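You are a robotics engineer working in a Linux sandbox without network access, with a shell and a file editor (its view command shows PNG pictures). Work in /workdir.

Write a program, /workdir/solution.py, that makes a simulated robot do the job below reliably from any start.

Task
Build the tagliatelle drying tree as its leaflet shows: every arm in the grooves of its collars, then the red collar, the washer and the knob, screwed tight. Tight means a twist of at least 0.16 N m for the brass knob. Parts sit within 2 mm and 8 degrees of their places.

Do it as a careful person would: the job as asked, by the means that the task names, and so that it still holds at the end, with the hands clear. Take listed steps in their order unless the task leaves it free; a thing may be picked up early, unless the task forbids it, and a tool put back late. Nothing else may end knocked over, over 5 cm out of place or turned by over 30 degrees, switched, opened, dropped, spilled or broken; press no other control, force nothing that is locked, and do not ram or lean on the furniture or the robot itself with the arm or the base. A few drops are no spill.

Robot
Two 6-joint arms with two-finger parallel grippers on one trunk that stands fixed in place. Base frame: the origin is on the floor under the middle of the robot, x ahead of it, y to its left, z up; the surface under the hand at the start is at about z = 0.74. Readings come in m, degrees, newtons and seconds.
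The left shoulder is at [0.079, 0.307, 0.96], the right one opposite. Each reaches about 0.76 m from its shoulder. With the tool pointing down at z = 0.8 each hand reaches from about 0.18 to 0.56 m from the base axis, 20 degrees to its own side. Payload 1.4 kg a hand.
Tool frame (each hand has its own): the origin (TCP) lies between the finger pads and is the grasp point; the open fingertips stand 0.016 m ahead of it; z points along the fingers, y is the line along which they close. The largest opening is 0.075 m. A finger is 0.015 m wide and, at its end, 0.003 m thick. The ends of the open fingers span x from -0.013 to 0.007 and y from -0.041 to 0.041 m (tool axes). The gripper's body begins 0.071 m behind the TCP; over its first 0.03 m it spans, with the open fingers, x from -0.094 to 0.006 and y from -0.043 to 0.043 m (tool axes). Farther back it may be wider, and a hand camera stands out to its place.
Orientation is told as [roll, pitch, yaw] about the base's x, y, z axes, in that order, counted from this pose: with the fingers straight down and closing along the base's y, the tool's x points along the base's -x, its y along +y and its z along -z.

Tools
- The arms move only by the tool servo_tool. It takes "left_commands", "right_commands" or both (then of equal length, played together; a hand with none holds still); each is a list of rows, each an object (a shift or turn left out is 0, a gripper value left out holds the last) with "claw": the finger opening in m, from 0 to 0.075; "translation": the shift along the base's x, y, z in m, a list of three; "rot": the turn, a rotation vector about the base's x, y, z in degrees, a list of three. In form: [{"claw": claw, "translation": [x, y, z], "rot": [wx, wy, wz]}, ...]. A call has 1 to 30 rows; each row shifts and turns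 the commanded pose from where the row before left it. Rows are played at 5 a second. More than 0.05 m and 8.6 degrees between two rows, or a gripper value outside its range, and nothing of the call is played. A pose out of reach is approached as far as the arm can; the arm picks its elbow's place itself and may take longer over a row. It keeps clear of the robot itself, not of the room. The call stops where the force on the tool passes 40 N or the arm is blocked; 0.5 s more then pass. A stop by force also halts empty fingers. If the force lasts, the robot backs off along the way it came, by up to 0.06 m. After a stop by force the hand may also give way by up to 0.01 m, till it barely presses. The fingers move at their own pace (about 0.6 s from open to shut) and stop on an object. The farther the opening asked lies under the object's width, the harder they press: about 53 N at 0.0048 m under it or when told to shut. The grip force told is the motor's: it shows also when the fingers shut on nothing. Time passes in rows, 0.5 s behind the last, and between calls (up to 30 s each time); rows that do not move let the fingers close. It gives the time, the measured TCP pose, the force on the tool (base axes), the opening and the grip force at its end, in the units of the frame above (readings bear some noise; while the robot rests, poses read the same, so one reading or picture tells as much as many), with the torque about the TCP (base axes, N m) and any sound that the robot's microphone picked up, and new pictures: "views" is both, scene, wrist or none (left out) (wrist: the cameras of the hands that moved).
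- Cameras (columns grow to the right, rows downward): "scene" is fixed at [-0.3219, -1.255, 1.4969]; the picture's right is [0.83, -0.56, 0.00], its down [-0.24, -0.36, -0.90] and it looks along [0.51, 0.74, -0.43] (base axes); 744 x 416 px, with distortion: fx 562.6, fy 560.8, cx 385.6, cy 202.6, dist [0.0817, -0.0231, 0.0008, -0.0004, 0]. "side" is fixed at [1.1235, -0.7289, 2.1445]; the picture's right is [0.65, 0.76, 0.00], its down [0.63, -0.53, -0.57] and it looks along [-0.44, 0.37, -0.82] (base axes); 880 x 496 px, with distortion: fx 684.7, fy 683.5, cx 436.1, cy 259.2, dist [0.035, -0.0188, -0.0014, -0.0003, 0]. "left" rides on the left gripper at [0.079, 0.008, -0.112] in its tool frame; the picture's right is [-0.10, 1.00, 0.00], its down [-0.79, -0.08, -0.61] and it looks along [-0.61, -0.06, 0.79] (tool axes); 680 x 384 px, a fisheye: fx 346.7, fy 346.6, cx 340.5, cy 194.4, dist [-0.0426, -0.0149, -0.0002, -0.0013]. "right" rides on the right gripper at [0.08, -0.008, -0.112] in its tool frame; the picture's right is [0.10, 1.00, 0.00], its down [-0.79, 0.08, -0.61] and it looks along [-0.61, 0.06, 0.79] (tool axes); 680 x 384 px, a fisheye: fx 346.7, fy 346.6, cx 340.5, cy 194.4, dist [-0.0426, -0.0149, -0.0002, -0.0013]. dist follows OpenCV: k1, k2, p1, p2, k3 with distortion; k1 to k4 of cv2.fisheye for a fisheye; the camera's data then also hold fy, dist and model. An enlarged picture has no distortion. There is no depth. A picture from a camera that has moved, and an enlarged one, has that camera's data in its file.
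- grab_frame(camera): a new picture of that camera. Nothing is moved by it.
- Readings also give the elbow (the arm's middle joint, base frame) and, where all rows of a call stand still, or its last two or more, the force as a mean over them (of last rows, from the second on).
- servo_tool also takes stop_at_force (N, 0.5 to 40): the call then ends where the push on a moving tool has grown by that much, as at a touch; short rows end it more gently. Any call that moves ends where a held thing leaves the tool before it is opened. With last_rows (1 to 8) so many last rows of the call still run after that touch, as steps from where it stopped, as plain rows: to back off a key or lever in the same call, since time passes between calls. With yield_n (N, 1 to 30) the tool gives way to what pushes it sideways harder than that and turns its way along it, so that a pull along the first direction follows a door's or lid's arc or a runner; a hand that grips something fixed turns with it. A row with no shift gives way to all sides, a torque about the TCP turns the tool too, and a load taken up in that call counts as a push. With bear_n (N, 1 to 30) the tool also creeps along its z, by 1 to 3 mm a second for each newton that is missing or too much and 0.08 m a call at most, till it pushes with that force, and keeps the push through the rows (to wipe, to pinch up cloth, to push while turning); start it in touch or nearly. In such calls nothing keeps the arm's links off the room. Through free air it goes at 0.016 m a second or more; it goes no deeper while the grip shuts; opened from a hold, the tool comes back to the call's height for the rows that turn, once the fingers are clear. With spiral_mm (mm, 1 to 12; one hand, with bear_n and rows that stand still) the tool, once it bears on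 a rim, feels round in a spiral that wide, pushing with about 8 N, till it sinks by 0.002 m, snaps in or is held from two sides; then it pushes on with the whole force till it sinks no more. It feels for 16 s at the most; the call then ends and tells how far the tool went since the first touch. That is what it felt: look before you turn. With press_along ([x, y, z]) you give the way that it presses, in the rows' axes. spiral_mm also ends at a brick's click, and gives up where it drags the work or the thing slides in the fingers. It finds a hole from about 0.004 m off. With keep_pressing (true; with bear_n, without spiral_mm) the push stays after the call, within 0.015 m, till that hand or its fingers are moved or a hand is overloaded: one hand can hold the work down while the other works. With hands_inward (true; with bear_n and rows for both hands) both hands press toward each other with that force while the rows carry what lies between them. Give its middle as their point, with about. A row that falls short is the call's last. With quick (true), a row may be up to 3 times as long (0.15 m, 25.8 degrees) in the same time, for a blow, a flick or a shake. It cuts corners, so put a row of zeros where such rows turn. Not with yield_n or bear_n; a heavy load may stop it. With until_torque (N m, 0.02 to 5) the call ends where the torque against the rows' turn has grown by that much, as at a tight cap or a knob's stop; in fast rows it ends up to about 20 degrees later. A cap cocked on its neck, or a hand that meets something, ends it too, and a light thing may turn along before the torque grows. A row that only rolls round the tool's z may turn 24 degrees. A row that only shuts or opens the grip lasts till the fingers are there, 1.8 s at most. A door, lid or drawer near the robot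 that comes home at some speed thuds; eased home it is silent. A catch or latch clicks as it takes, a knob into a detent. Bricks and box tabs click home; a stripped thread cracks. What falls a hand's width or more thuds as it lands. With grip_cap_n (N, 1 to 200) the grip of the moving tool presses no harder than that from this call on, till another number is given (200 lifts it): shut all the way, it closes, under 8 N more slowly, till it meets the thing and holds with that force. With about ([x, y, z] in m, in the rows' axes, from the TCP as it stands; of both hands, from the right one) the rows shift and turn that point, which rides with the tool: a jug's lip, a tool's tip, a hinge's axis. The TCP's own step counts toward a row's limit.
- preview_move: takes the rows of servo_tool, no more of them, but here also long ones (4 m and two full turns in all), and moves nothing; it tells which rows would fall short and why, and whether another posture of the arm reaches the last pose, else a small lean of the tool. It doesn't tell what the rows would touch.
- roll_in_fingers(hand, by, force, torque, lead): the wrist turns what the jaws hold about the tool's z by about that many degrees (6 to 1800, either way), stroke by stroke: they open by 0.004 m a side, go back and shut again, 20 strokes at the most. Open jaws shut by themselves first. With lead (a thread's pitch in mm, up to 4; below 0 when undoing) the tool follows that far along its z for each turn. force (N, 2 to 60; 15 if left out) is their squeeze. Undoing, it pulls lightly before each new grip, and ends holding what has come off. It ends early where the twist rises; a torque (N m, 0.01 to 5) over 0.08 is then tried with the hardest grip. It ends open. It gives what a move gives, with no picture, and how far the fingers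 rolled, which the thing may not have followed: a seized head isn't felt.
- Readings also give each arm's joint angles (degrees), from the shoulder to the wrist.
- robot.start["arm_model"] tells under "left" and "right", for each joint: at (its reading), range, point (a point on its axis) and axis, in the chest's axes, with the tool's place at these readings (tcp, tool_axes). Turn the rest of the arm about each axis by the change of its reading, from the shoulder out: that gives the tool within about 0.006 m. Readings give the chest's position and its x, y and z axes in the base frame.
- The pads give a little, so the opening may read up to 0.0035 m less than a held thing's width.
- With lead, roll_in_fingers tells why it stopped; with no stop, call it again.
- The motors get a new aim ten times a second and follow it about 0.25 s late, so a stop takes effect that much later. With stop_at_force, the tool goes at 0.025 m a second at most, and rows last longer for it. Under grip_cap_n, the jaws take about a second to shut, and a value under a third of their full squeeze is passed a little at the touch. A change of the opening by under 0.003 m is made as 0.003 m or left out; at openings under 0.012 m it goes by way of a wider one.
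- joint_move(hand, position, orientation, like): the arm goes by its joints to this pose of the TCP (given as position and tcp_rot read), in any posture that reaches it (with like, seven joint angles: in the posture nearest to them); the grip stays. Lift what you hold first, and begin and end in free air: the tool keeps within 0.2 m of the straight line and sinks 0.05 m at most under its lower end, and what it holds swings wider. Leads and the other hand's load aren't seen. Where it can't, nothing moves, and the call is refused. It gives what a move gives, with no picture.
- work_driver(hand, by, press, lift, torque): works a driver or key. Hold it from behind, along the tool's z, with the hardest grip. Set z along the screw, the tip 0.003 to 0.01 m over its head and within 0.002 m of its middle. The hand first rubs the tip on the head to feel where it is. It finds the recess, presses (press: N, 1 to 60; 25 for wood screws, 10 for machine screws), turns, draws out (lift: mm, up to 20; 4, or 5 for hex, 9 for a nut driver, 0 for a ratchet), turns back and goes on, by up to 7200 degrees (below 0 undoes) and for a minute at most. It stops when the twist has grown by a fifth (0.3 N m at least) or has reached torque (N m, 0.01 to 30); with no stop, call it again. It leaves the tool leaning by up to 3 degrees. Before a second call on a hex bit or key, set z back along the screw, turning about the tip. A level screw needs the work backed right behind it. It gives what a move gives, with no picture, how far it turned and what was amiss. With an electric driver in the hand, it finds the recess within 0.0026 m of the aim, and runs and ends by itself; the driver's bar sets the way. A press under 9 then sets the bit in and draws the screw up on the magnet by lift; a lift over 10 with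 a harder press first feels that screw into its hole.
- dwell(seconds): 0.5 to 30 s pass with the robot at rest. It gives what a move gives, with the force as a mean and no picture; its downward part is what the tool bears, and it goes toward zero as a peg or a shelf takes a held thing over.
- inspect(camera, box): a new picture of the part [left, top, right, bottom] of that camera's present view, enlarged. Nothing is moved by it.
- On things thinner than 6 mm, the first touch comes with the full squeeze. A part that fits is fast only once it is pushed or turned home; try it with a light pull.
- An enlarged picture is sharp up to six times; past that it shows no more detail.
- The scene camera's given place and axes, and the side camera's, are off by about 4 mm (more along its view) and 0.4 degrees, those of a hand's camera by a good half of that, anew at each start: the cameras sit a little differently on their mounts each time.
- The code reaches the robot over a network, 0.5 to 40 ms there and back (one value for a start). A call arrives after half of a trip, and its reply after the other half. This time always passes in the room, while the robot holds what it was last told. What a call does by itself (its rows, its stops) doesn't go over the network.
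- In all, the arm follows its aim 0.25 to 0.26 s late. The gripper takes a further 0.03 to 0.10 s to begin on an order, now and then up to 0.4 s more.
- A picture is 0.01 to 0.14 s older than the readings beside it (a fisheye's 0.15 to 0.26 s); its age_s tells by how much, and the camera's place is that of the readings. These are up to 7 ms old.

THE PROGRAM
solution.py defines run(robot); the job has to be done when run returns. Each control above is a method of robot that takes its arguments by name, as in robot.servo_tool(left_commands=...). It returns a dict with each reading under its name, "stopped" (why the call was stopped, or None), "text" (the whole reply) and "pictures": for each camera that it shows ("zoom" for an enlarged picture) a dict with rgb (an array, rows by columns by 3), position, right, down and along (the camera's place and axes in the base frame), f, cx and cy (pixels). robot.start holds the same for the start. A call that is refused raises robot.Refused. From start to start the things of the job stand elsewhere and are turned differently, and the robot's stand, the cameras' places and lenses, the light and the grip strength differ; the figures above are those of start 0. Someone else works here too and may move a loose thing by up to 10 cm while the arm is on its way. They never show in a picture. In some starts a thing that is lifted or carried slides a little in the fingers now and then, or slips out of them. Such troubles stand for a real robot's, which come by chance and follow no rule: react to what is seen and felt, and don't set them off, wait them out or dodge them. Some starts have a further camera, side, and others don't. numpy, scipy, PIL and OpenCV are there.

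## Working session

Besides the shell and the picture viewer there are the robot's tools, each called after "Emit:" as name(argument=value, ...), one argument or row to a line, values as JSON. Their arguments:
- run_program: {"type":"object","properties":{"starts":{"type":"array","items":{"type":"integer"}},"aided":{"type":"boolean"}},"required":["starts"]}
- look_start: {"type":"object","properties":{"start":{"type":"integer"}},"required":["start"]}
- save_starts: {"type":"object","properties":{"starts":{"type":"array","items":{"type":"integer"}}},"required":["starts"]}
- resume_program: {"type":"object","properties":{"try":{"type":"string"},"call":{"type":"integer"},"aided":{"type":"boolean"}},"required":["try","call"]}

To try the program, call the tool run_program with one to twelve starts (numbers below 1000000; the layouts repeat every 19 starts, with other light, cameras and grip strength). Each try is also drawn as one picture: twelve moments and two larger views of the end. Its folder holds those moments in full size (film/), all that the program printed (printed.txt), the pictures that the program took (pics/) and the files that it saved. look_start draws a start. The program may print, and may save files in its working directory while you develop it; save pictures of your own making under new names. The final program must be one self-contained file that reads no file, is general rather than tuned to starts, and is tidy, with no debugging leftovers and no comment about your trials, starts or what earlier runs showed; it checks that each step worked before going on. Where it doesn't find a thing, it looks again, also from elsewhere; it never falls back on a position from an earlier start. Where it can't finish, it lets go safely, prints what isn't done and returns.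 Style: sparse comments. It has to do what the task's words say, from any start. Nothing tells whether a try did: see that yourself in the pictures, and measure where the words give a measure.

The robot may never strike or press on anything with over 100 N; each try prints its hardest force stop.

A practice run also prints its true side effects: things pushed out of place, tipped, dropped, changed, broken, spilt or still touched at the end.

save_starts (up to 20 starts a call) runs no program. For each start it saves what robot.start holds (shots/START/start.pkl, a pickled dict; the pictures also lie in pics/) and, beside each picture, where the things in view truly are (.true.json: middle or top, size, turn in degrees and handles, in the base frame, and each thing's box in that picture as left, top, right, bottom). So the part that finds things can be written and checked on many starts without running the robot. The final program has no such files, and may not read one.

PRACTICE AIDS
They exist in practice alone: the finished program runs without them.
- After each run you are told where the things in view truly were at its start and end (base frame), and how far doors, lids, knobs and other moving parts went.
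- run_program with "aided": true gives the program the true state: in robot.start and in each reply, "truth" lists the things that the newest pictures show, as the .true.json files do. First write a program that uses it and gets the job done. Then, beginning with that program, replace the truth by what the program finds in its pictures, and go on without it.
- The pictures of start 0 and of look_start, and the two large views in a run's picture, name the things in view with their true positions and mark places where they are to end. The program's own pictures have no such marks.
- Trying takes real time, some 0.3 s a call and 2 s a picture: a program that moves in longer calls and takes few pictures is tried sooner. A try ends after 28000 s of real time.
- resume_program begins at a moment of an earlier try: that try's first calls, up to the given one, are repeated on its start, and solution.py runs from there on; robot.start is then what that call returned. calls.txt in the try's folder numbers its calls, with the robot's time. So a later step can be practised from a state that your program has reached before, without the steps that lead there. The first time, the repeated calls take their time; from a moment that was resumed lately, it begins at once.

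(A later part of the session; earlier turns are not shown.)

View /workdir/w/m1.png

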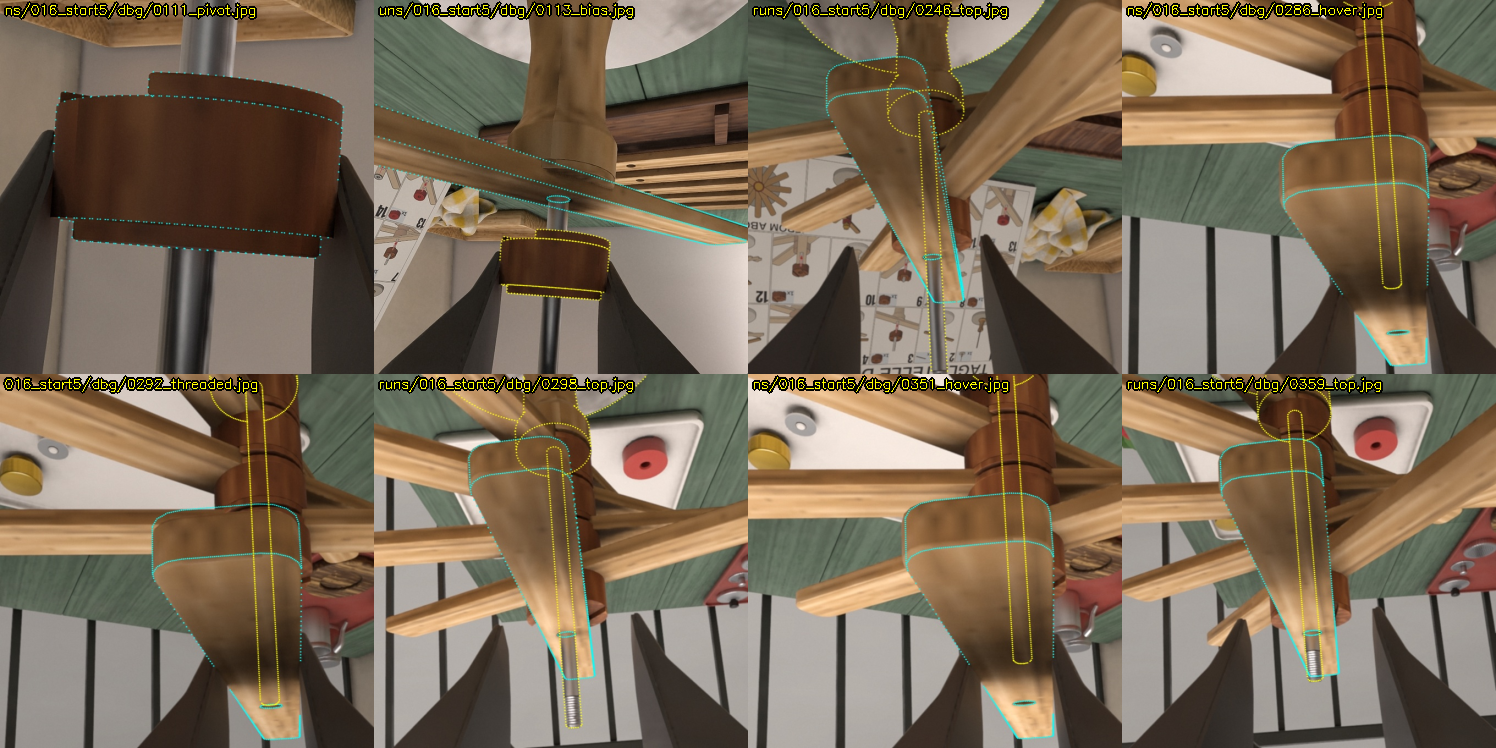

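```bash
cd /workdir; ls; ls src w; wc -l src/*.py w/dev.py w/x3.py; cat src/00_head.py src/10_shape.py
```

```text
__pycache__
pics
runs
shots
solution.py
src
start0
w
src:
00_head.py
10_shape.py
20_view.py
30_arm.py
40_find.py
50_tree.py
60_job.py

w:
a1.py
a2.py
ba.py
ba2.py
base.py
col.py
dev.py
e1.py
e2.py
e3.py
e4.py
e5.py
gaps.py
geo0.py
geo1.py
geo2.py
geo3.py
geo4.py
geo5.py
geofit.py
jl.py
kfit.py
kfit2.py
kin.py
kp.py
lib.py
m1.png
m2.png
mk.sh
mont.py
sfm.py
t1.py
tr.py
x1.py
x2.py
x3.py
x4.py
xc.py
  118 src/00_head.py
  142 src/10_shape.py
  164 src/20_view.py
  279 src/30_arm.py
  115 src/40_find.py
   53 src/50_tree.py
  430 src/60_job.py
   50 w/dev.py
   34 w/x3.py
 1385 total
"""Builds the tagliatelle drying tree.

Each arm is calibrated against the tree's foot with its own camera. Parts are
located by fitting their shapes to picture edges, on the table, in the fingers
and on the rod. Lengths are in metres, angles in radians.
"""
from functools import lru_cache
from itertools import product

import cv2
import numpy as np
from scipy.spatial.transform import Rotation

MM = 1e-3
DEG = np.pi / 180
UP = np.array([0.0, 0.0, 1.0])
TABLE = 0.74

FOOT_RADIUS = 85 * MM
FIRST_SEAT = 118 * MM
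ROD_TIP = 273 * MM
COLLAR_RADIUS = 21 * MM
GROOVE_WIDTH = 25 * MM
GROOVE_DEPTH = 3 * MM
TWIST = 30 * DEG
STEEP = 55.5 * DEG
# Finger sections in mm: z, x on the camera's side, x on the far side, inner and outer face.
FINGER = [(-55, 6.3, -72.7, 5.0, 25.4), (-11.2, 5.8, -28.3, 0.6, 7.6), (15, 6.0, -6.4, 0.0, 2.75)]


class Trouble(Exception):
    """The job cannot go on."""


# ---------------------------------------------------------------- poses

def turn(vector):
    return Rotation.from_rotvec(vector).as_matrix()


def turn_of(matrix):
    return Rotation.from_matrix(matrix).as_rotvec()


def pose(place=(0, 0, 0), axes=None):
    T = np.eye(4)
    T[:3, 3] = place
    if axes is not None:
        T[:3, :3] = axes
    return T


def upright(place, yaw=0.0):
    return pose(place, turn(UP * yaw))


def inverse(T):
    return pose(-T[:3, 3] @ T[:3, :3], T[:3, :3].T)


def apply(T, points):
    return np.asarray(points) @ T[:3, :3].T + T[:3, 3]


def nudged(T, step):
    """T shifted by step[:3] and turned by step[3:] about its own origin."""
    return pose(T[:3, 3] + step[:3], turn(step[3:]) @ T[:3, :3])


def shifted(T, shift):
    return pose(T[:3, 3] + shift, T[:3, :3])


def gap(A, B):
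    """The step that takes B to A."""
    return np.r_[A[:3, 3] - B[:3, 3], turn_of(A[:3, :3] @ B[:3, :3].T)]


def lever(arm):
    """How a pose step at one point shows at a point that lies `arm` from it."""
    L = np.eye(6)
    L[:3, 3:] = np.cross(arm, np.eye(3))
    return L


def tool_axes(heading, lean):
    """Fingers leaning from straight down toward the heading, closing level."""
    return turn(UP * heading) @ turn([0, -lean, 0]) @ np.diag([-1.0, 1.0, -1.0])


def flat(angle):
    return np.array([np.cos(angle), np.sin(angle), 0.0])


def bearing(vector):
    return np.arctan2(vector[1], vector[0])


def wrap(angle, period=np.pi):
    return (angle + period / 2) % period - period / 2


def yaw_of(T):
    return bearing(T[:3, 0])


def tilt_of(T):
    return np.arccos(np.clip(T[2, 2], -1, 1))


def length(v):
    return np.linalg.norm(v, axis=-1)


def unit(v):
    return v / (length(v)[..., None] + 1e-12)


# ---------------------------------------------------------------- shapes

def circle(radius, start=0.0, end=2 * np.pi, count=48):
    a = np.linspace(start, end, count, endpoint=end - start < 6)
    return radius * np.c_[np.cos(a), np.sin(a)]


class Shape:
    """Convex pieces, and the edges of theirs that can show in a picture."""

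    def __init__(self):
        self.pieces = []
        self.edges = np.zeros((0, 4, 3))
        self.sharp = np.zeros(0, bool)

    def loft(self, rings):
        a = np.asarray(rings, float)
        b = np.roll(a, -1, 1)
        side = unit(np.cross(b[:-1] - a[1:], b[1:] - a[:-1]))
        for k, faces in enumerate(side):
            normals = np.vstack([faces, UP, -UP])
            self.pieces.append((normals, (normals @ a[k:k + 2].reshape(-1, 3).T).max(1)))
        faces = np.concatenate([[0 * a[0] - UP], side, [0 * a[0] + UP]])
        self.add_edges(a, b, faces[:-1], faces[1:])
        self.add_edges(a[:-1], a[1:], np.roll(side, 1, 1), side)
        return self

    def add_edges(self, a, b, n1, n2, sharp=None):
        new = np.stack(np.broadcast_arrays(a, b, n1, n2), -2).reshape(-1, 4, 3)
        crease = (new[:, 2] * new[:, 3]).sum(1) < 0.45
        self.edges = np.vstack([self.edges, new])
        self.sharp = np.r_[self.sharp, crease | bool(sharp)]

    def prism(self, outline, low, high):
        return self.loft([np.c_[outline, np.full(len(outline), z)] for z in (low, high)])

    def turned(self, profile, count=48):
        return self.loft([np.c_[circle(r * MM, count=count), np.full(count, z * MM)] for r, z in profile])

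    def hole(self, radius, z, facing=1):
        ring = np.c_[circle(radius, count=24), np.full(24, z)]
        self.add_edges(ring, np.roll(ring, -1, 0), UP * facing, UP * facing, sharp=True)
        return self

    def shoulders(self, low, high, yaw):
        half = np.arccos(GROOVE_WIDTH / 2 / COLLAR_RADIUS)
        for a in (yaw + np.pi / 2, yaw - np.pi / 2):
            self.prism(circle(COLLAR_RADIUS, a - half, a + half, 15), low, high)
        return self

    def hides(self, points, eye, grow):
        hidden = np.zeros(len(points), bool)
        for normals, offsets in self.pieces:
            along = (eye - points) @ normals.T
            t = (offsets + grow - points @ normals.T) / np.where(along == 0, 1e-12, along)
            enter = np.where(along < 0, t, 0).max(1)
            leave = np.where(along >= 0, t, 1).min(1)
            hidden |= np.maximum(enter, 0) < np.minimum(leave, 1)
        return hidden

    def distance(self, points):
        return min((points @ normals.T - offsets).max(1).min() for normals, offsets in self.pieces)

    def cloud(self, spacing=4 * MM):
        points = np.vstack([np.linspace(a, b, int(length(b - a) / spacing) + 2) for a, b, _, _ in self.edges])
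        return points[np.unique(np.rint(points / spacing), axis=0, return_index=True)[1]]

    def join(self, other, T):
        for normals, offsets in other.pieces:
            normals = normals @ T[:3, :3].T
            self.pieces.append((normals, offsets + normals @ T[:3, 3]))
        edges = other.edges @ T[:3, :3].T
        edges[:, :2] += T[:3, 3]
        self.edges, self.sharp = np.vstack([self.edges, edges]), np.r_[self.sharp, other.sharp]
        return self

    def outline(self, eye, count, in_view):
        """Visible edge points: places, directions, and outward normals (zero on creases)."""
        a, b, n1, n2 = self.edges.transpose(1, 0, 2)
        front1, front2 = ((eye - a) * n1).sum(1) > 0, ((eye - a) * n2).sum(1) > 0
        rim = front1 != front2
        seen = length(np.cross(unit(a - eye), unit(b - eye))) * (rim | front1 & self.sharp)
        total = np.cumsum(seen)
        at = (np.arange(8 * count) + 0.5) / (8 * count) * total[-1]
        k = np.searchsorted(total, at)
        points = b[k] + (a[k] - b[k]) * ((total[k] - at) / (seen[k] + 1e-12))[:, None]
        keep = np.flatnonzero(in_view(points))
        keep = keep[::len(keep) // count + 1]
        keep = keep[~self.hides(points[keep], eye, -0.1 * MM)]
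        return points[keep], unit(b - a)[k][keep], ((n1 + n2) * rim[:, None])[k][keep]


def collar_shape(height, grooved):
    top = height - GROOVE_DEPTH * grooved
    shape = Shape().prism(circle(COLLAR_RADIUS), GROOVE_DEPTH, top).shoulders(0, GROOVE_DEPTH, 0)
    shape.hole(5.7 * MM, top)
    return shape.shoulders(top, height, TWIST) if grooved else shape


def slab(long, wide, corner, height):
    arcs = [circle(corner, k * np.pi / 2, (k + 1) * np.pi / 2, 5) + np.multiply(side, [long / 2 - corner, wide / 2 - corner])
            for k, side in enumerate([(1, 1), (-1, 1), (-1, -1), (1, -1)])]
    return Shape().prism(np.vstack(arcs) * MM, 0, height * MM)


def foot_shape(grooved):
    shape = Shape().turned([(84, 2), (85, 3), (85, 22.4), (84, 25), (81.5, 26)], 72)
    shape.turned([(30, 26), (30, 32), (19.5, 37.5), (14, 70), (16, 97.7), (21, 106), (21, FIRST_SEAT / MM)], 32)
    shape.turned([(4, FIRST_SEAT / MM), (4, 272), (3, 273)], 24)
    return shape.shoulders(FIRST_SEAT, FIRST_SEAT + GROOVE_DEPTH, 0) if grooved else shape


@lru_cache(50)
def gripper_shape(opening):
    shape = Shape()
    for side in (1, -1):
        shape.loft([(np.array([[near, inner, z], [near, outer, z], [far, outer, z], [far, inner, z]]) * MM
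                     + [0, opening / 2, 0])[::side] * [1, side, 1] for z, near, far, inner, outer in FINGER])
    shape.pieces.append((np.vstack([np.eye(3), -np.eye(3)]), np.array([9, 66, -54, 94, 66, 200]) * MM))
    return shape


class Kind:
    """A kind of part. Its origin is the middle of its underside; grip is where the TCP holds it."""

    def __init__(self, name, shape, width, height, rise, grip, squeeze, colour):
        self.name, self.shape, self.squeeze, self.colour = name, shape, squeeze, colour
        self.width, self.height, self.rise = width * MM, height * MM, rise * MM
        self.grip = np.array([-grip[0], 0, grip[1]]) * MM
        self.cloud = shape.cloud()


ARM = Kind("arm", slab(260, 24, 6.2, 8).hole(4.6 * MM, 8 * MM), 24, 8, 5, (60, 11.5), 40, (0.2, 0.36))
COLLAR = Kind("collar", collar_shape(22 * MM, True), 42, 22, 19, (3, 21), 25, (0.4, 0.28))
RED = Kind("red collar", collar_shape(15 * MM, False), 42, 15, 15, (3, 20), 25, (0.8, 0.03))
WASHER = Kind("washer", Shape().turned([(12, 0), (12, 2)]).hole(4.3 * MM, 2 * MM), 24, 2, 2, (6, 9.8), 12, (0, 0))
KNOB = Kind("knob", Shape().turned([(10, 0), (10, 7)]).turned(
    [(14.3, 7), (16.2, 7.8), (17, 9.7), (17, 20.5), (16.5, 21.8), (15.2, 22.3)]), 34, 22.3, 22.3, (3, 23), 25, (0.19, 0.8))
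STEPS = [ARM, COLLAR] * 5 + [ARM, RED, WASHER, KNOB]
FOOT, PLAIN_FOOT = foot_shape(True), foot_shape(False)
TRAY = slab(240, 220, 10, 17)
FOOT_CLOUD, TRAY_CLOUD = FOOT.cloud(7 * MM), TRAY.cloud()
```

```bash
cd /workdir; cat src/20_view.py src/30_arm.py
```

```text
# ---------------------------------------------------------------- seeing

CONTRAST = np.array([[1 / 3, 2, 0], [1 / 3, -2, 1.5], [1 / 3, 0, -1.5]])


class View:
    """An enlarged hand-camera picture with the camera's pose."""

    def __init__(self, rgb, focal, centre, camera):
        self.rgb, self.focal, self.centre, self.camera = rgb, focal, np.asarray(centre), camera
        self.size = np.array(rgb.shape[1::-1])
        smooth = cv2.GaussianBlur(rgb.astype(np.float32), (0, 0), 0.7) + 12
        self.tones = np.dstack([smooth, cv2.GaussianBlur(smooth, (0, 0), 4)])
        self.blockers = []

    @property
    def eye(self):
        return self.camera[:3, 3]

    def move_to(self, tool, mount):
        self.camera, self.blockers = tool @ mount, [(self.blockers[0][0], tool)]

    def pixels(self, points):
        p = (points - self.eye) @ self.camera[:3, :3]
        return p[..., :2] / np.maximum(p[..., 2:], 1e-3) * self.focal + self.centre

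    def inside(self, pixels, margin=3):
        return ((pixels > margin) & (pixels < self.size - margin)).all(-1)

    def sample(self, image, pixels):
        at = pixels.astype(np.float32)
        return cv2.remap(image, at[..., 0], at[..., 1], cv2.INTER_LINEAR, borderMode=cv2.BORDER_REPLICATE)

    def colours(self):
        """Log brightness about the picture's median, log red over green, log green over blue."""
        r, g, b = np.log(self.tones[..., :3] - 8).transpose(2, 0, 1)
        return g - np.median(g), r - g, g - b

    def clear(self, points, others=(), grow=0.7 * MM):
        free = self.inside(self.pixels(points))
        for shape, T in [*self.blockers, *others]:
            back = inverse(T)
            free[free] = ~shape.hides(apply(back, points[free]), apply(back, self.eye), grow)
        return free

    def contour(self, shape, T, others=(), count=400):
        """Edge pixels of a shape at T, their normals, and their normal motion per pose step."""
        in_view = lambda points: self.inside(self.pixels(apply(T, points)))
        points, tangents, outward = shape.outline(apply(inverse(T), self.eye), count, in_view)
        points = apply(T, points)
        keep = self.clear(points, others)
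        points, tangents, outward = points[keep], tangents[keep] @ T[:3, :3].T, outward[keep] @ T[:3, :3].T
        at = self.pixels(points)
        normal = unit(self.pixels(points + 1e-5 * tangents) - at)[:, ::-1] * [-1, 1]
        slope = np.stack([((self.pixels(points + 1e-6 * e) - at) * normal).sum(1) for e in np.eye(3)], 1) / 1e-6
        sign = np.where((slope * outward).sum(1) < 0, -1, 1)[:, None]
        slope = slope * sign
        return at, normal * sign, np.c_[slope, np.cross(points - T[:3, 3], slope)]

    def edge_strength(self, at, normal, reach):
        steps = np.arange(-reach - 1, reach + 2)[None, :, None] * normal[:, None]
        side = normal[:, None, ::-1] * [-1, 1]
        strip = np.mean([self.sample(self.tones, at[:, None] + steps + k * side) for k in (-3, -1.5, 0, 1.5, 3)], 0)
        change = (strip[:, 2:, :3] - strip[:, :-2, :3]) / strip[:, 1:-1, 3:]
        return length(change @ CONTRAST) * self.inside(at[:, None] + steps[:, 1:-1], 1)


class Fit:
    """A pose with its information matrix; support is the share of the contour found in the picture."""

    def __init__(self, T, info=None, support=0.0, count=0):
        self.T, self.info, self.support, self.count = T, info, support, count


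def spread(shift, tilt, yaw, height=None):
    """Pose covariance from deviations in mm and degrees."""
    return np.diag(np.square([shift * MM, shift * MM, (shift if height is None else height) * MM,
                              tilt * DEG, tilt * DEG, yaw * DEG]))


def edge_peaks(strength, keep=4):
    left, mid, right = strength[:, :-2], strength[:, 1:-1], strength[:, 2:]
    peak = np.where((mid > left) & (mid >= right), mid, 0)
    fine = np.clip(0.5 * (right - left) / np.maximum(2 * mid - left - right, 1e-6), -0.5, 0.5)
    k = np.argsort(-peak, 1)[:, :keep]
    peak = np.take_along_axis(peak, k, 1)
    weight = peak ** 2 / (peak ** 2 + 0.07 ** 2) * np.sqrt(peak / (peak[:, :1] + 1e-6))
    return k + np.take_along_axis(fine, k, 1) - (mid.shape[1] - 1) / 2, weight


def search(view, shape, T, cov, others):
    """The pose within the spread cov whose contour lies best on edges."""
    at, normal, J = view.contour(shape, T, others, 250)
    if len(at) < 15:
        return T
    root = np.linalg.cholesky(cov)
    J = J @ root
    wide = np.percentile(length(J), 80)
    reach = int(np.clip(3 * wide, 6, 110))
    strength = view.edge_strength(at, normal, reach)
    strength = (strength ** 2 / (strength ** 2 + 0.15 ** 2)).astype(np.float32)
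    rng = np.random.default_rng(0)
    tries = rng.normal(size=(4000, 6)) * 1.2
    stiff = J.T @ J / len(J)
    for blur in np.geomspace(np.clip(wide / 6, 1.5, 8), 1.2, 5):
        field = cv2.dilate(strength, np.ones((1, 2 * int(blur) + 1), np.uint8))
        field = cv2.GaussianBlur(field, (int(blur) * 4 + 1, 1), blur * 0.7)
        k = np.clip(np.rint(tries @ J.T).astype(int) + reach, 0, 2 * reach)
        score = field[np.arange(len(J)), k].mean(1) - 0.004 * (tries ** 2).sum(1)
        best = tries[np.argsort(-score)[:40]]
        jitter = np.linalg.cholesky(np.linalg.inv(stiff / (0.6 * blur) ** 2 + 6 * np.eye(6)))
        tries = np.vstack([best, np.repeat(best, 30, 0) + rng.normal(size=(1200, 6)) @ jitter.T])
    return nudged(T, root @ best[0])


def fit(view, shape, guess, cov, others=(), start=None):
    """Locates a shape near a guessed pose."""
    T = search(view, shape, guess, cov, others) if start is None else start
    prior = np.linalg.inv(cov)
    for reach, widths in ((10, (4, 3, 2)), (6, (2, 1.5, 1.2)), (5, (1.2, 1, 1))):
        at, normal, J = view.contour(shape, T, others)
        if len(at) < 20:
            return Fit(guess, np.zeros((6, 6)))
        offsets, weights = edge_peaks(view.edge_strength(at, normal, reach))
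        step, away = np.zeros(6), gap(T, guess)
        for width in np.repeat(widths, 2):
            miss = offsets - (J @ step)[:, None]
            like = weights * np.exp(-0.5 * (miss / width) ** 2)
            share = like / (like.sum(1, keepdims=True) + 0.25) * 0.3 / width ** 2
            info = (J * share.sum(1)[:, None]).T @ J
            step += np.linalg.solve(info + prior, J.T @ (share * miss).sum(1) - prior @ (away + step))
        T = nudged(T, step)
    return Fit(T, info, (weights * np.exp(-0.5 * (miss / 1.5) ** 2)).max(1).mean(), len(at))


def fit_widely(view, shape, guess, cov, others=(), good=0.7, tries=10):
    """Like fit, from several beginnings until one is good."""
    best = fit(view, shape, guess, cov, others)
    draws = np.random.default_rng(1).multivariate_normal(np.zeros(6), cov, tries)
    for step in draws:
        if best.support > good:
            break
        T = fit(view, shape, nudged(guess, step), cov / 2, others).T
        other = fit(view, shape, guess, cov, others, search(view, shape, T, cov / 9, others))
        best = max(best, other, key=lambda f: f.support)
    return best


def fit_any_yaw(view, shape, guess, cov, others=(), period=np.pi):
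    """Like fit, for a grooved part whose turn about its axis is unknown."""
    T = fit(view, shape, guess, cov, others).T
    turns = [T @ upright([0, 0, 0], a) for a in np.arange(0, period, 2.5 * DEG)]
    scores = []
    for S in turns:
        at, normal, _ = view.contour(shape, S, others, 500)
        strength = view.edge_strength(at, normal, 3).max(1) if len(at) else np.zeros(1)
        scores.append((strength ** 2 / (strength ** 2 + 0.1 ** 2)).mean())
    scores = np.array(scores)
    peaks = np.flatnonzero((scores >= np.roll(scores, 1)) & (scores >= np.roll(scores, -1)))
    fits = [fit(view, shape, pose(guess[:3, 3], guess[:3, :3] @ T[:3, :3].T @ turns[k][:3, :3]), cov, others, turns[k])
            for k in peaks[np.argsort(-scores[peaks])[:3]]]
    return max(fits, key=lambda f: f.support)


# ---------------------------------------------------------------- arms

JOINTS = [0, 1, 3, 4, 5, 6]
STILL = {"translation": [0, 0, 0]}
DEAD_BAND = np.array([0.3, 0.9, 0.75, 0.75, 0.6, 0.5]) * DEG
BACKLASH = np.array([0.11, 0.04, 0.02, 0.02, 0.11, 0.08]) * DEG
# What the readings miss: base shift, base tilt, joint offsets, sag per N m, gripper shift and turn.
ERROR_MEAN = np.r_[np.zeros(5), np.zeros(6), np.array([0, 0.03, 0, 0.35, 0.6, 0]) * DEG, np.zeros(6)]
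ERROR_SPREAD = np.r_[[15 * MM] * 3, [1 * DEG] * 2, np.array([0.5, 0.7, 0.5, 3, 3, 3]) * DEG,
                     np.array([0.01, 0.03, 0.06, 0.12, 0.25, 0.01]) * DEG, [0.8 * MM] * 3, [0.2 * DEG] * 3]


class Chain:
    """An arm's kinematics, as read by the motors and as calibrated."""

    def __init__(self, model, chest):
        self.home = np.radians(model["at"])[JOINTS]
        self.low, self.high = np.radians(model["range"])[JOINTS].T + np.array([[2.5], [-2.5]]) * DEG
        self.points = np.array(model["point"])[JOINTS] + chest
        self.axes = unit(np.array(model["axis"])[JOINTS])
        self.tool = pose(np.add(model["tcp"], chest), turn(turn_of(np.transpose(model["tool_axes"]))))
        self.error = ERROR_MEAN.copy()

    def links(self, q):
        R, t, axes, points = np.eye(3), np.zeros(3), [], []
        for axis, point, step in zip(self.axes, self.points, turn(self.axes * (q - self.home)[:, None])):
            axes.append(R @ axis)
            points.append(R @ point + t)
            R = R @ step
            t = points[-1] - R @ point
        return pose(t, R) @ self.tool, np.array(axes), np.array(points)

    def nominal(self, q):
        return self.links(q)[0]

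    def jacobian(self, q):
        T, axes, points = self.links(q)
        return np.vstack([np.cross(axes, T[:3, 3] - points).T, axes.T])

    def weight_torques(self, q):
        T, axes, p = self.links(q)
        masses = np.array([0, 1.2, 1.0, 0.45, 0.4, 0.6])
        centres = np.vstack([(p[:4] + p[1:5]) / 2, p[5], apply(T, [-0.044, 0, -0.08])])
        moment = np.cumsum((masses[:, None] * centres)[::-1], 0)[::-1] - np.cumsum(masses[::-1])[::-1, None] * p
        return (axes * np.cross(moment, -9.81 * UP)).sum(1)

    def true(self, q, error=None):
        e = self.error if error is None else error
        T = shifted(self.nominal(q + e[5:11] + e[11:17] * self.weight_torques(q)), -self.points[0])
        return pose(self.points[0] + e[:3], turn([e[3], e[4], 0])) @ T @ pose(e[17:20], turn(e[20:23]))

    def solve(self, T, q=None):
        """Joint angles that truly give T, or None."""
        if q is None:
            q = np.array([bearing(T[:3, 3] - self.points[0]), 0.6, 1.6, 0.3, 1.57, 0])
        scale = np.array([1, 1, 1, 0.2, 0.2, 0.2])
        for _ in range(25):
            miss = gap(T, self.true(q)) * scale
            if length(miss) < 0.02 * MM:
                return q
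            J = self.jacobian(q) * scale[:, None]
            step = np.linalg.solve(J.T @ J + 2e-5 * np.eye(6), J.T @ miss)
            q = np.clip(q + step * min(1, 0.4 / np.abs(step).max()), self.low, self.high)
        return None


class Hand:
    """One arm with its gripper and camera. Its commands make up for the joints' friction."""

    def __init__(self, robot, side):
        self.robot, self.side = robot, side
        self.chain = Chain(robot.start["arm_model"][side], np.array(robot.start["chest position"]))
        self.shoulder = self.chain.points[0]
        self.read(robot.start)
        self.lens = robot.start["pictures"][side]
        axes = np.transpose([self.lens[name] for name in ("right", "down", "along")])
        self.mount = inverse(self.reading) @ pose(self.lens["position"], turn(turn_of(axes)))
        self.aim, self.goal = self.reading, self.q
        self.way = np.zeros(6)
        self.bias, self.band = np.zeros(6), DEAD_BAND.copy()
        self.adrift = False
        self.load = None

    def read(self, reply):
        value = lambda name: np.array(reply[f"{self.side}_{name}"], float)
        axes = Rotation.from_euler("xyz", value("tcp_rot"), degrees=True).as_matrix() @ tool_axes(0, 0)
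        self.reading = pose(value("position"), axes)
        self.opening, self.force = float(value("opening")), value("force")
        q = np.radians(value("joint angles"))[JOINTS]
        weight = np.array([8, 8, 8, 0.8, 0.8, 0.8])
        J = self.chain.jacobian(q) * weight[:, None]
        self.q = q + np.linalg.solve(J.T @ J + np.eye(6), J.T @ (weight * gap(self.reading, self.chain.nominal(q))))

    @property
    def joints(self):
        return self.q - BACKLASH * self.way

    @property
    def tool(self):
        return self.chain.true(self.joints)

    def radial(self, place):
        return bearing(place - self.shoulder)

    def reaches(self, T):
        return self.chain.solve(shifted(T, flat(self.radial(T[:3, 3])) * 8 * MM)) is not None

    def play(self, rows, **options):
        for k in range(0, len(rows), 30):
            reply = self.robot.servo_tool(**{self.side + "_commands": rows[k:k + 30]}, **options)
            self.read(reply)
            if reply["stopped"]:
                self.aim, self.goal, self.bias = self.reading, self.q, np.zeros(6)
                self.adrift = True
                break
        return reply

    def rows_to(self, aim):
        step, self.aim = gap(aim, self.aim), aim
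        count = int(max(length(step[:3]) / 0.048, length(step[3:]) / (8.3 * DEG))) + 1
        return [{"translation": (step[:3] / count).tolist(), "rot": np.degrees(step[3:] / count).tolist()}
                for _ in range(count)]

    def follow(self, path, rest=0, claw=None, free=True, **options):
        """Plays joint targets, one a row. A joint with next to no way to go is left inside its dead band."""
        path = np.array(path)
        anchor, rows = self.joints, []
        driven = np.abs(path - anchor).max(0) > 0.1 * DEG
        for q in path:
            away = driven & (np.abs(q - anchor) > 0.1 * DEG)
            self.way, anchor = np.where(away, np.sign(q - anchor), self.way), np.where(away, q, anchor)
            self.goal = np.where(driven, q + BACKLASH * self.way, self.q)
            rows += self.rows_to(self.chain.nominal(self.goal + self.bias + self.band * self.way * driven))
        if claw is not None:
            rows[0]["claw"] = float(claw)
        reply = self.play(rows + [STILL] * rest, **options)
        if free and rest and not reply["stopped"]:
            short = np.clip(self.goal - self.q, -DEAD_BAND, DEAD_BAND) * driven
            self.bias += 0.15 * short
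            self.band = np.clip(self.band + 0.15 * short * self.way, 0.5 * DEAD_BAND, 2 * DEAD_BAND)
        return reply

    def path(self, poses):
        path, q = [], self.joints
        for T in poses:
            q = self.chain.solve(T, q)
            if q is None:
                raise Trouble(f"the {self.side} hand cannot reach {T[:3, 3].round(3)}")
            path.append(q)
        return path

    def move(self, *targets, speed=0.18, **options):
        """Goes in straight lines through the targets, easing out of the first row and into the last."""
        poses, T = [], self.tool
        for target in targets:
            step = gap(target, T)
            count = int(max(length(step[:3]), 0.3 * length(step[3:])) / (0.2 * speed)) + 1
            poses += [nudged(T, step * k / count) for k in range(1, count + 1)]
            T = target
        path = self.path(poses)
        if length(step[:3]) / count > 0.008:
            path.insert(-1, 0.75 * path[-1] + 0.25 * (path[-2] if len(path) > 1 else self.joints))
        return self.follow(path, **options)

    def clearance(self, T, obstacles, opening, q=None, load=None):
        """The distance of gripper, camera, forearm and load from obstacle points and the table."""
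        local = apply(inverse(T), obstacles)
        near = local[length(local) < 0.25]
        stalk = apply(T, np.linspace(self.mount[:3, 3], [0, 0, -0.125], 5))
        balls = [(stalk[0], 16 * MM)] + [(p, 9 * MM) for p in stalk[1:]]
        if q is not None:
            joints = self.chain.links(q)[2]
            balls += [(p, 45 * MM) for p in [*joints[4:], *np.linspace(joints[3], joints[2], 6)[:4]]]
        room = [min(length(obstacles - p).min(), p[2] - TABLE) - radius for p, radius in balls]
        if len(near):
            room.append(gripper_shape(round(opening, 3)).distance(near))
            if load:
                room.append(load[0].shape.distance(apply(inverse(load[1]), near)))
        if load:
            room.append(apply(T @ load[1], load[0].cloud)[:, 2].min() - TABLE)
        return min(room)

    def standpoint(self, place, heading, lean, obstacles):
        """The pose nearest to a place, back along the heading, that is in reach and has room."""
        poses = (pose(place - flat(heading) * back, tool_axes(heading, lean)) for back in np.arange(0, 0.25, 0.01))
        return next((T for T in poses if self.reaches(T) and self.clearance(T, obstacles, 0.075) > 15 * MM), None)

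    def route(self, target, obstacles, opening):
        """Joint targets from here to a pose, by way of backed-off poses where something is in between."""
        ends = [self.joints, self.path([target])[0]]
        room = lambda q: self.clearance(self.chain.true(q), obstacles, opening, q, self.load)
        need = min(25 * MM, 0.8 * min(map(room, ends)) - 0.5 * MM)
        backed = [[], []]
        for nodes, q in zip(backed, ends):
            T = self.chain.true(q)
            for back, up, out in [(0, 0, 0), (0, 0.04, 0), (0.04, 0.05, 0), (0, 0.12, 0), (0.08, 0.12, 0.04),
                                  (0.14, 0.03, 0), (0.12, 0.05, 0.12), (0.15, 0.2, 0.1), (0.24, 0.05, 0.08)]:
                shift = UP * up - flat(self.radial(T[:3, 3])) * back + [0, np.sign(self.shoulder[1]) * out, 0]
                nodes.append(self.chain.solve(shifted(T, shift), q))
        ways = [[ends[0], a, b, ends[1]] for a, b in product(*backed) if a is not None and b is not None]
        span = lambda a, b: length((b - a) * [0.5, 0.5, 0.35, 0.25, 0.25, 0.15])
        rooms = {}

        def leg(a, b):
            key = a.tobytes() + b.tobytes()
            if key not in rooms:
                rooms[key] = min(room(q) - need - min(0.3 * span(q, ends[0]), 0.3 * span(q, ends[1]), 25 * MM - need)
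                                 for q in np.linspace(a, b, int(span(a, b) / 0.015) + 2))
            return rooms[key]

        ways.sort(key=lambda way: sum(map(span, way, way[1:])))
        best = next((way for way in ways if all(leg(a, b) >= 0 for a, b in zip(way, way[1:]))), None)
        best = best or max(ways, key=lambda way: min(map(leg, way, way[1:])))
        return [q for a, b in zip(best, best[1:]) if span(a, b) > 0.1 * MM
                for q in np.linspace(a, b, int(span(a, b) / 0.04) + 3)[1:]]

    def travel(self, target, obstacles, claw=None):
        path = self.route(target, obstacles, max(self.opening, claw or 0)) or [self.joints]
        path.insert(-1, 0.75 * path[-1] + 0.25 * path[-2 if len(path) > 1 else 0])
        return self.follow(path, rest=2, claw=claw)

    def settle(self, target, shift=0.6 * MM, angle=0.6 * DEG, tries=5):
        goal = self.path([target])
        for _ in range(tries):
            miss = gap(target, self.tool)
            if length(miss[:3] * [1, 1, 0.5]) < shift and length(miss[3:]) < angle:
                return True
            self.follow(goal, rest=2)
        return False

    def offset(self, point, place):
        """The joint steps of shoulder and wrist that would bring a point of the tool to a place."""
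        now, T = apply(self.tool, point), self.tool
        J = (lever(now - T[:3, 3]) @ self.chain.jacobian(self.joints))[:3]
        step = np.zeros(6)
        step[[1, 3, 4]] = np.linalg.solve(J[:, [1, 3, 4]], place - now)
        return step

    def nudge(self, step, moving):
        """Small joint steps. Joints stick, so each is shaken into place with a fading swing."""
        goal, rows = self.q + step * moving, []
        for swing in (2.8, -2.4, 2.1, -1.85, 1.6, -1.4, 1.2, -1.0, 0):
            rows += self.rows_to(self.chain.nominal(goal + self.bias + swing * DEAD_BAND * moving)) + [STILL]
        self.way = self.way * ~moving
        self.play(rows)
        self.bias += 0.4 * np.clip(goal - self.q, -2 * DEG, 2 * DEG) * moving

    def regain_aim(self):
        """After a stop the commanded pose is only roughly known; a shaken arm comes to rest on it."""
        if self.adrift:
            self.nudge(np.zeros(6), np.ones(6, bool))
            self.aim, self.bias, self.adrift = self.reading, np.zeros(6), False

    def lower_shoulder(self, angle):
        self.follow([self.joints + [0, angle * k / 6, 0, 0, 0, 0] for k in range(1, 7)], rest=2, free=False)

    def relax(self):
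        self.follow([self.joints], rest=1, free=False)

    def fingers(self, opening, force=None):
        cap = {} if force is None else {"grip_cap_n": force}
        return self.play([{"claw": float(opening)}], **cap)

    def look(self, points=None):
        """An enlarged picture around the points, or a wide one of what lies ahead of the fingers."""
        camera, box = self.tool @ self.mount, [140, 0, 540, 60]
        if points is not None:
            p = apply(inverse(camera), points)
            angle = np.arctan2(length(p[:, :2]), p[:, 2])
            radius = self.lens["f"] * angle * np.polyval([*self.lens["dist"][::-1], 1], angle ** 2)
            at = unit(p[:, :2]) * radius[:, None] + [self.lens["cx"], self.lens["cy"]]
            low = np.clip(at.min(0), [60, 0], [540, 300])
            box = np.r_[low, np.clip(at.max(0), low + 60, [620, 384])].astype(int).tolist()
        picture = self.robot.inspect(camera=self.side, box=box)["pictures"]["zoom"]
        view = View(picture["rgb"], picture["f"], [picture["cx"], picture["cy"]], camera)
        view.joints = self.joints
        view.opening = self.opening  # dev
        view.blockers = [(gripper_shape(self.opening), self.tool)]
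        return view
```

```bash
cd /workdir; cat src/40_find.py src/50_tree.py
```

```text
# ---------------------------------------------------------------- finding

def ramp(x, low, high):
    return np.clip((x - low) / (high - low), 0, 1).astype(np.float32)


def ring(radius, z, start=0.0, end=2 * np.pi, count=12):
    return np.c_[circle(radius, start, end, count), np.full(count, z)]


def table_grid(step):
    x, y = np.meshgrid(np.arange(0.2, 0.85, step), np.arange(-0.7, 0.7, step), indexing="ij")
    return np.dstack([x, y, np.full_like(x, TABLE)])


def coverage(view, image, grid, offsets):
    """For each grid point, the picture's mean value at the offsets from it."""
    total = np.zeros(grid.shape[:2], np.float32)
    for offset in offsets:
        at = view.pixels(grid + offset)
        total += view.sample(image, at) * view.inside(at)
    return total / len(offsets)


def spot_foot(view):
    """The best place for a white disc that carries a wooden post, and its score."""
    light, red, yellow = view.colours()
    white = ramp(light, 0.0, 0.25) * ramp(np.hypot(red, yellow), 0.25, 0.12)
    wood = ramp(red, 0.03, 0.12) * ramp(yellow, 0.12, 0.25)
    grid = table_grid(5 * MM)
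    top = np.vstack([ring(r * MM, 26 * MM) for r in (45, 60, 75)])
    post = np.outer(np.linspace(25, 110, 8), UP * MM)
    score = (coverage(view, white, grid, top) * coverage(view, wood, grid, post)
             * (1 - coverage(view, white, grid, ring(105 * MM, 0, np.pi / 2, 1.5 * np.pi))))
    best = np.unravel_index(score.argmax(), score.shape)
    return grid[best], score[best]


def jitter(view, place, shift=0.3, angle=0.06):
    """Covariance of a seen pose that comes from the unsteadiness of the camera's own pose."""
    L = lever(place - view.eye)
    return L @ spread(shift, angle, angle) @ L.T


def softened(info, cov):
    return info @ np.linalg.inv(np.eye(6) + cov @ info)


class Calibration:
    """Estimates an arm's errors together with the foot's place from sightings of the foot."""

    def __init__(self, hand, place):
        self.hand, self.sightings = hand, []
        self.middle = hand.chain.solve(pose(hand.shoulder * [0, 0.5, 0] + [0.42, 0, 0.88], tool_axes(0, 25 * DEG)))
        self.prior = np.r_[ERROR_MEAN, place[:2]]
        self.state = self.prior.copy()
        self.weight = np.diag(np.r_[ERROR_SPREAD, 0.1, 0.1] ** -2.0)
        self.cov = np.linalg.inv(self.weight)

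    @property
    def foot(self):
        return pose([*self.state[-2:], TABLE])

    def expected(self, view, state):
        camera = self.hand.chain.true(view.joints, state) @ self.hand.mount
        return view.camera @ inverse(camera) @ pose([*state[-2:], TABLE])

    def slopes(self, function):
        T = function(self.state)
        return T, np.transpose([gap(function(self.state + 1e-5 * e), T) / 1e-5 for e in np.eye(len(self.state))])

    def predict(self, view):
        T, J = self.slopes(lambda state: self.expected(view, state))
        cov = 2 * J @ self.cov @ J.T + jitter(view, T[:3, 3], 1.5, 0.25)
        cov[5], cov[:, 5], cov[5, 5] = 0, 0, 1e-8
        return T, cov

    def add(self, view, seen):
        far = length(seen.T[:3, 3] - view.eye) * 400 / view.focal
        ray = np.r_[unit(seen.T[:3, 3] - view.eye), 0, 0, 0]
        noise = jitter(view, seen.T[:3, 3]) + spread(0.2, 0.08, 1000) + np.outer(ray, ray) * (0.015 * far ** 2) ** 2
        self.sightings.append((view, seen.T, softened(seen.info, noise)))
        self.solve()
        while self.misfit().max() > 40 and len(self.sightings) > 2:
            del self.sightings[self.misfit().argmax()]
            self.solve()

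    def solve(self):
        chain = self.hand.chain
        terms = [(lambda state, view=view: self.expected(view, state), T, info) for view, T, info in self.sightings]
        terms.append((lambda state: chain.true(self.middle, state), chain.nominal(self.middle),
                      np.diag([(5 * MM) ** -2] * 3 + [0] * 3)))
        for _ in range(3):
            H, g = self.weight.copy(), self.weight @ (self.prior - self.state)
            for function, T, info in terms:
                guess, J = self.slopes(function)
                H += J.T @ info @ J
                g += J.T @ info @ gap(T, guess)
            self.cov = np.linalg.inv(H)
            self.state += self.cov @ g
        chain.error = self.state[:-2].copy()

    def misfit(self):
        misses = [(gap(T, self.expected(view, self.state)), info) for view, T, info in self.sightings]
        return np.array([miss @ info @ miss for miss, info in misses])


def find_foot(view):
    """The foot in a picture whose camera may be some degrees off, or None."""
    place, score = spot_foot(view)
    if score < 0.3:
        return None
    ray = np.r_[place + UP * 0.03 - view.eye, 0, 0, 0]
    seen = fit_widely(view, PLAIN_FOOT, pose(place), spread(5, 3.5, 0.01) + np.outer(ray, ray) * 0.07 ** 2)
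    return seen if seen.support > 0.5 else None
# ---------------------------------------------------------------- the tree

class Tree:
    """The foot and the parts on it. Levels count the parts from the bottom."""

    def __init__(self, place):
        self.place, self.yaw, self.yaws = place, 0.0, []
        TREE.append(self)  # dev

    @property
    def level(self):
        return len(self.yaws)

    @property
    def tip(self):
        return self.place + UP * ROD_TIP

    @staticmethod
    def height(level):
        return FIRST_SEAT + sum(kind.rise for kind in STEPS[:level])

    @property
    def seat(self):
        return self.place + UP * self.height(self.level)

    def parts(self, foot=None):
        foot = pose(self.place) if foot is None else foot
        return [(kind, foot @ upright(UP * self.height(level), yaw))
                for level, (kind, yaw) in enumerate(zip(STEPS, self.yaws))]

    def wanted(self):
        """The turn at which the next part drops into its groove, leaning toward the leaflet's angle."""
        if not self.yaws:
            return self.yaw
        groove = self.yaws[-1] + TWIST * (STEPS[self.level] is ARM)
        return groove + np.clip(wrap(self.yaw + TWIST * (self.level // 2) - groove), -0.4 * DEG, 0.4 * DEG)

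    def shapes(self):
        return [(PLAIN_FOOT, pose(self.place))] + [(kind.shape, T) for kind, T in self.parts()]

    def cloud(self):
        return np.vstack([FOOT_CLOUD + self.place] + [apply(T, kind.cloud) for kind, T in self.parts()])

    def sight(self, view, others=(), shift=1.5):
        """Fits the trunk; the arms only count as things in the way."""
        trunk = Shape().join(PLAIN_FOOT, np.eye(4))
        for kind, T in self.parts(np.eye(4)):
            if kind is not ARM:
                trunk.join(kind.shape, T)
        arms = [(ARM.shape, T) for kind, T in self.parts() if kind is ARM]
        cov = jitter(view, self.place, shift, 0.15) + spread(shift / 2, 0.02, 0.01, 0.2)
        cov[5], cov[:, 5], cov[5, 5] = 0, 0, 1e-8
        return fit(view, trunk, pose(self.place), cov, [*arms, *others])
```

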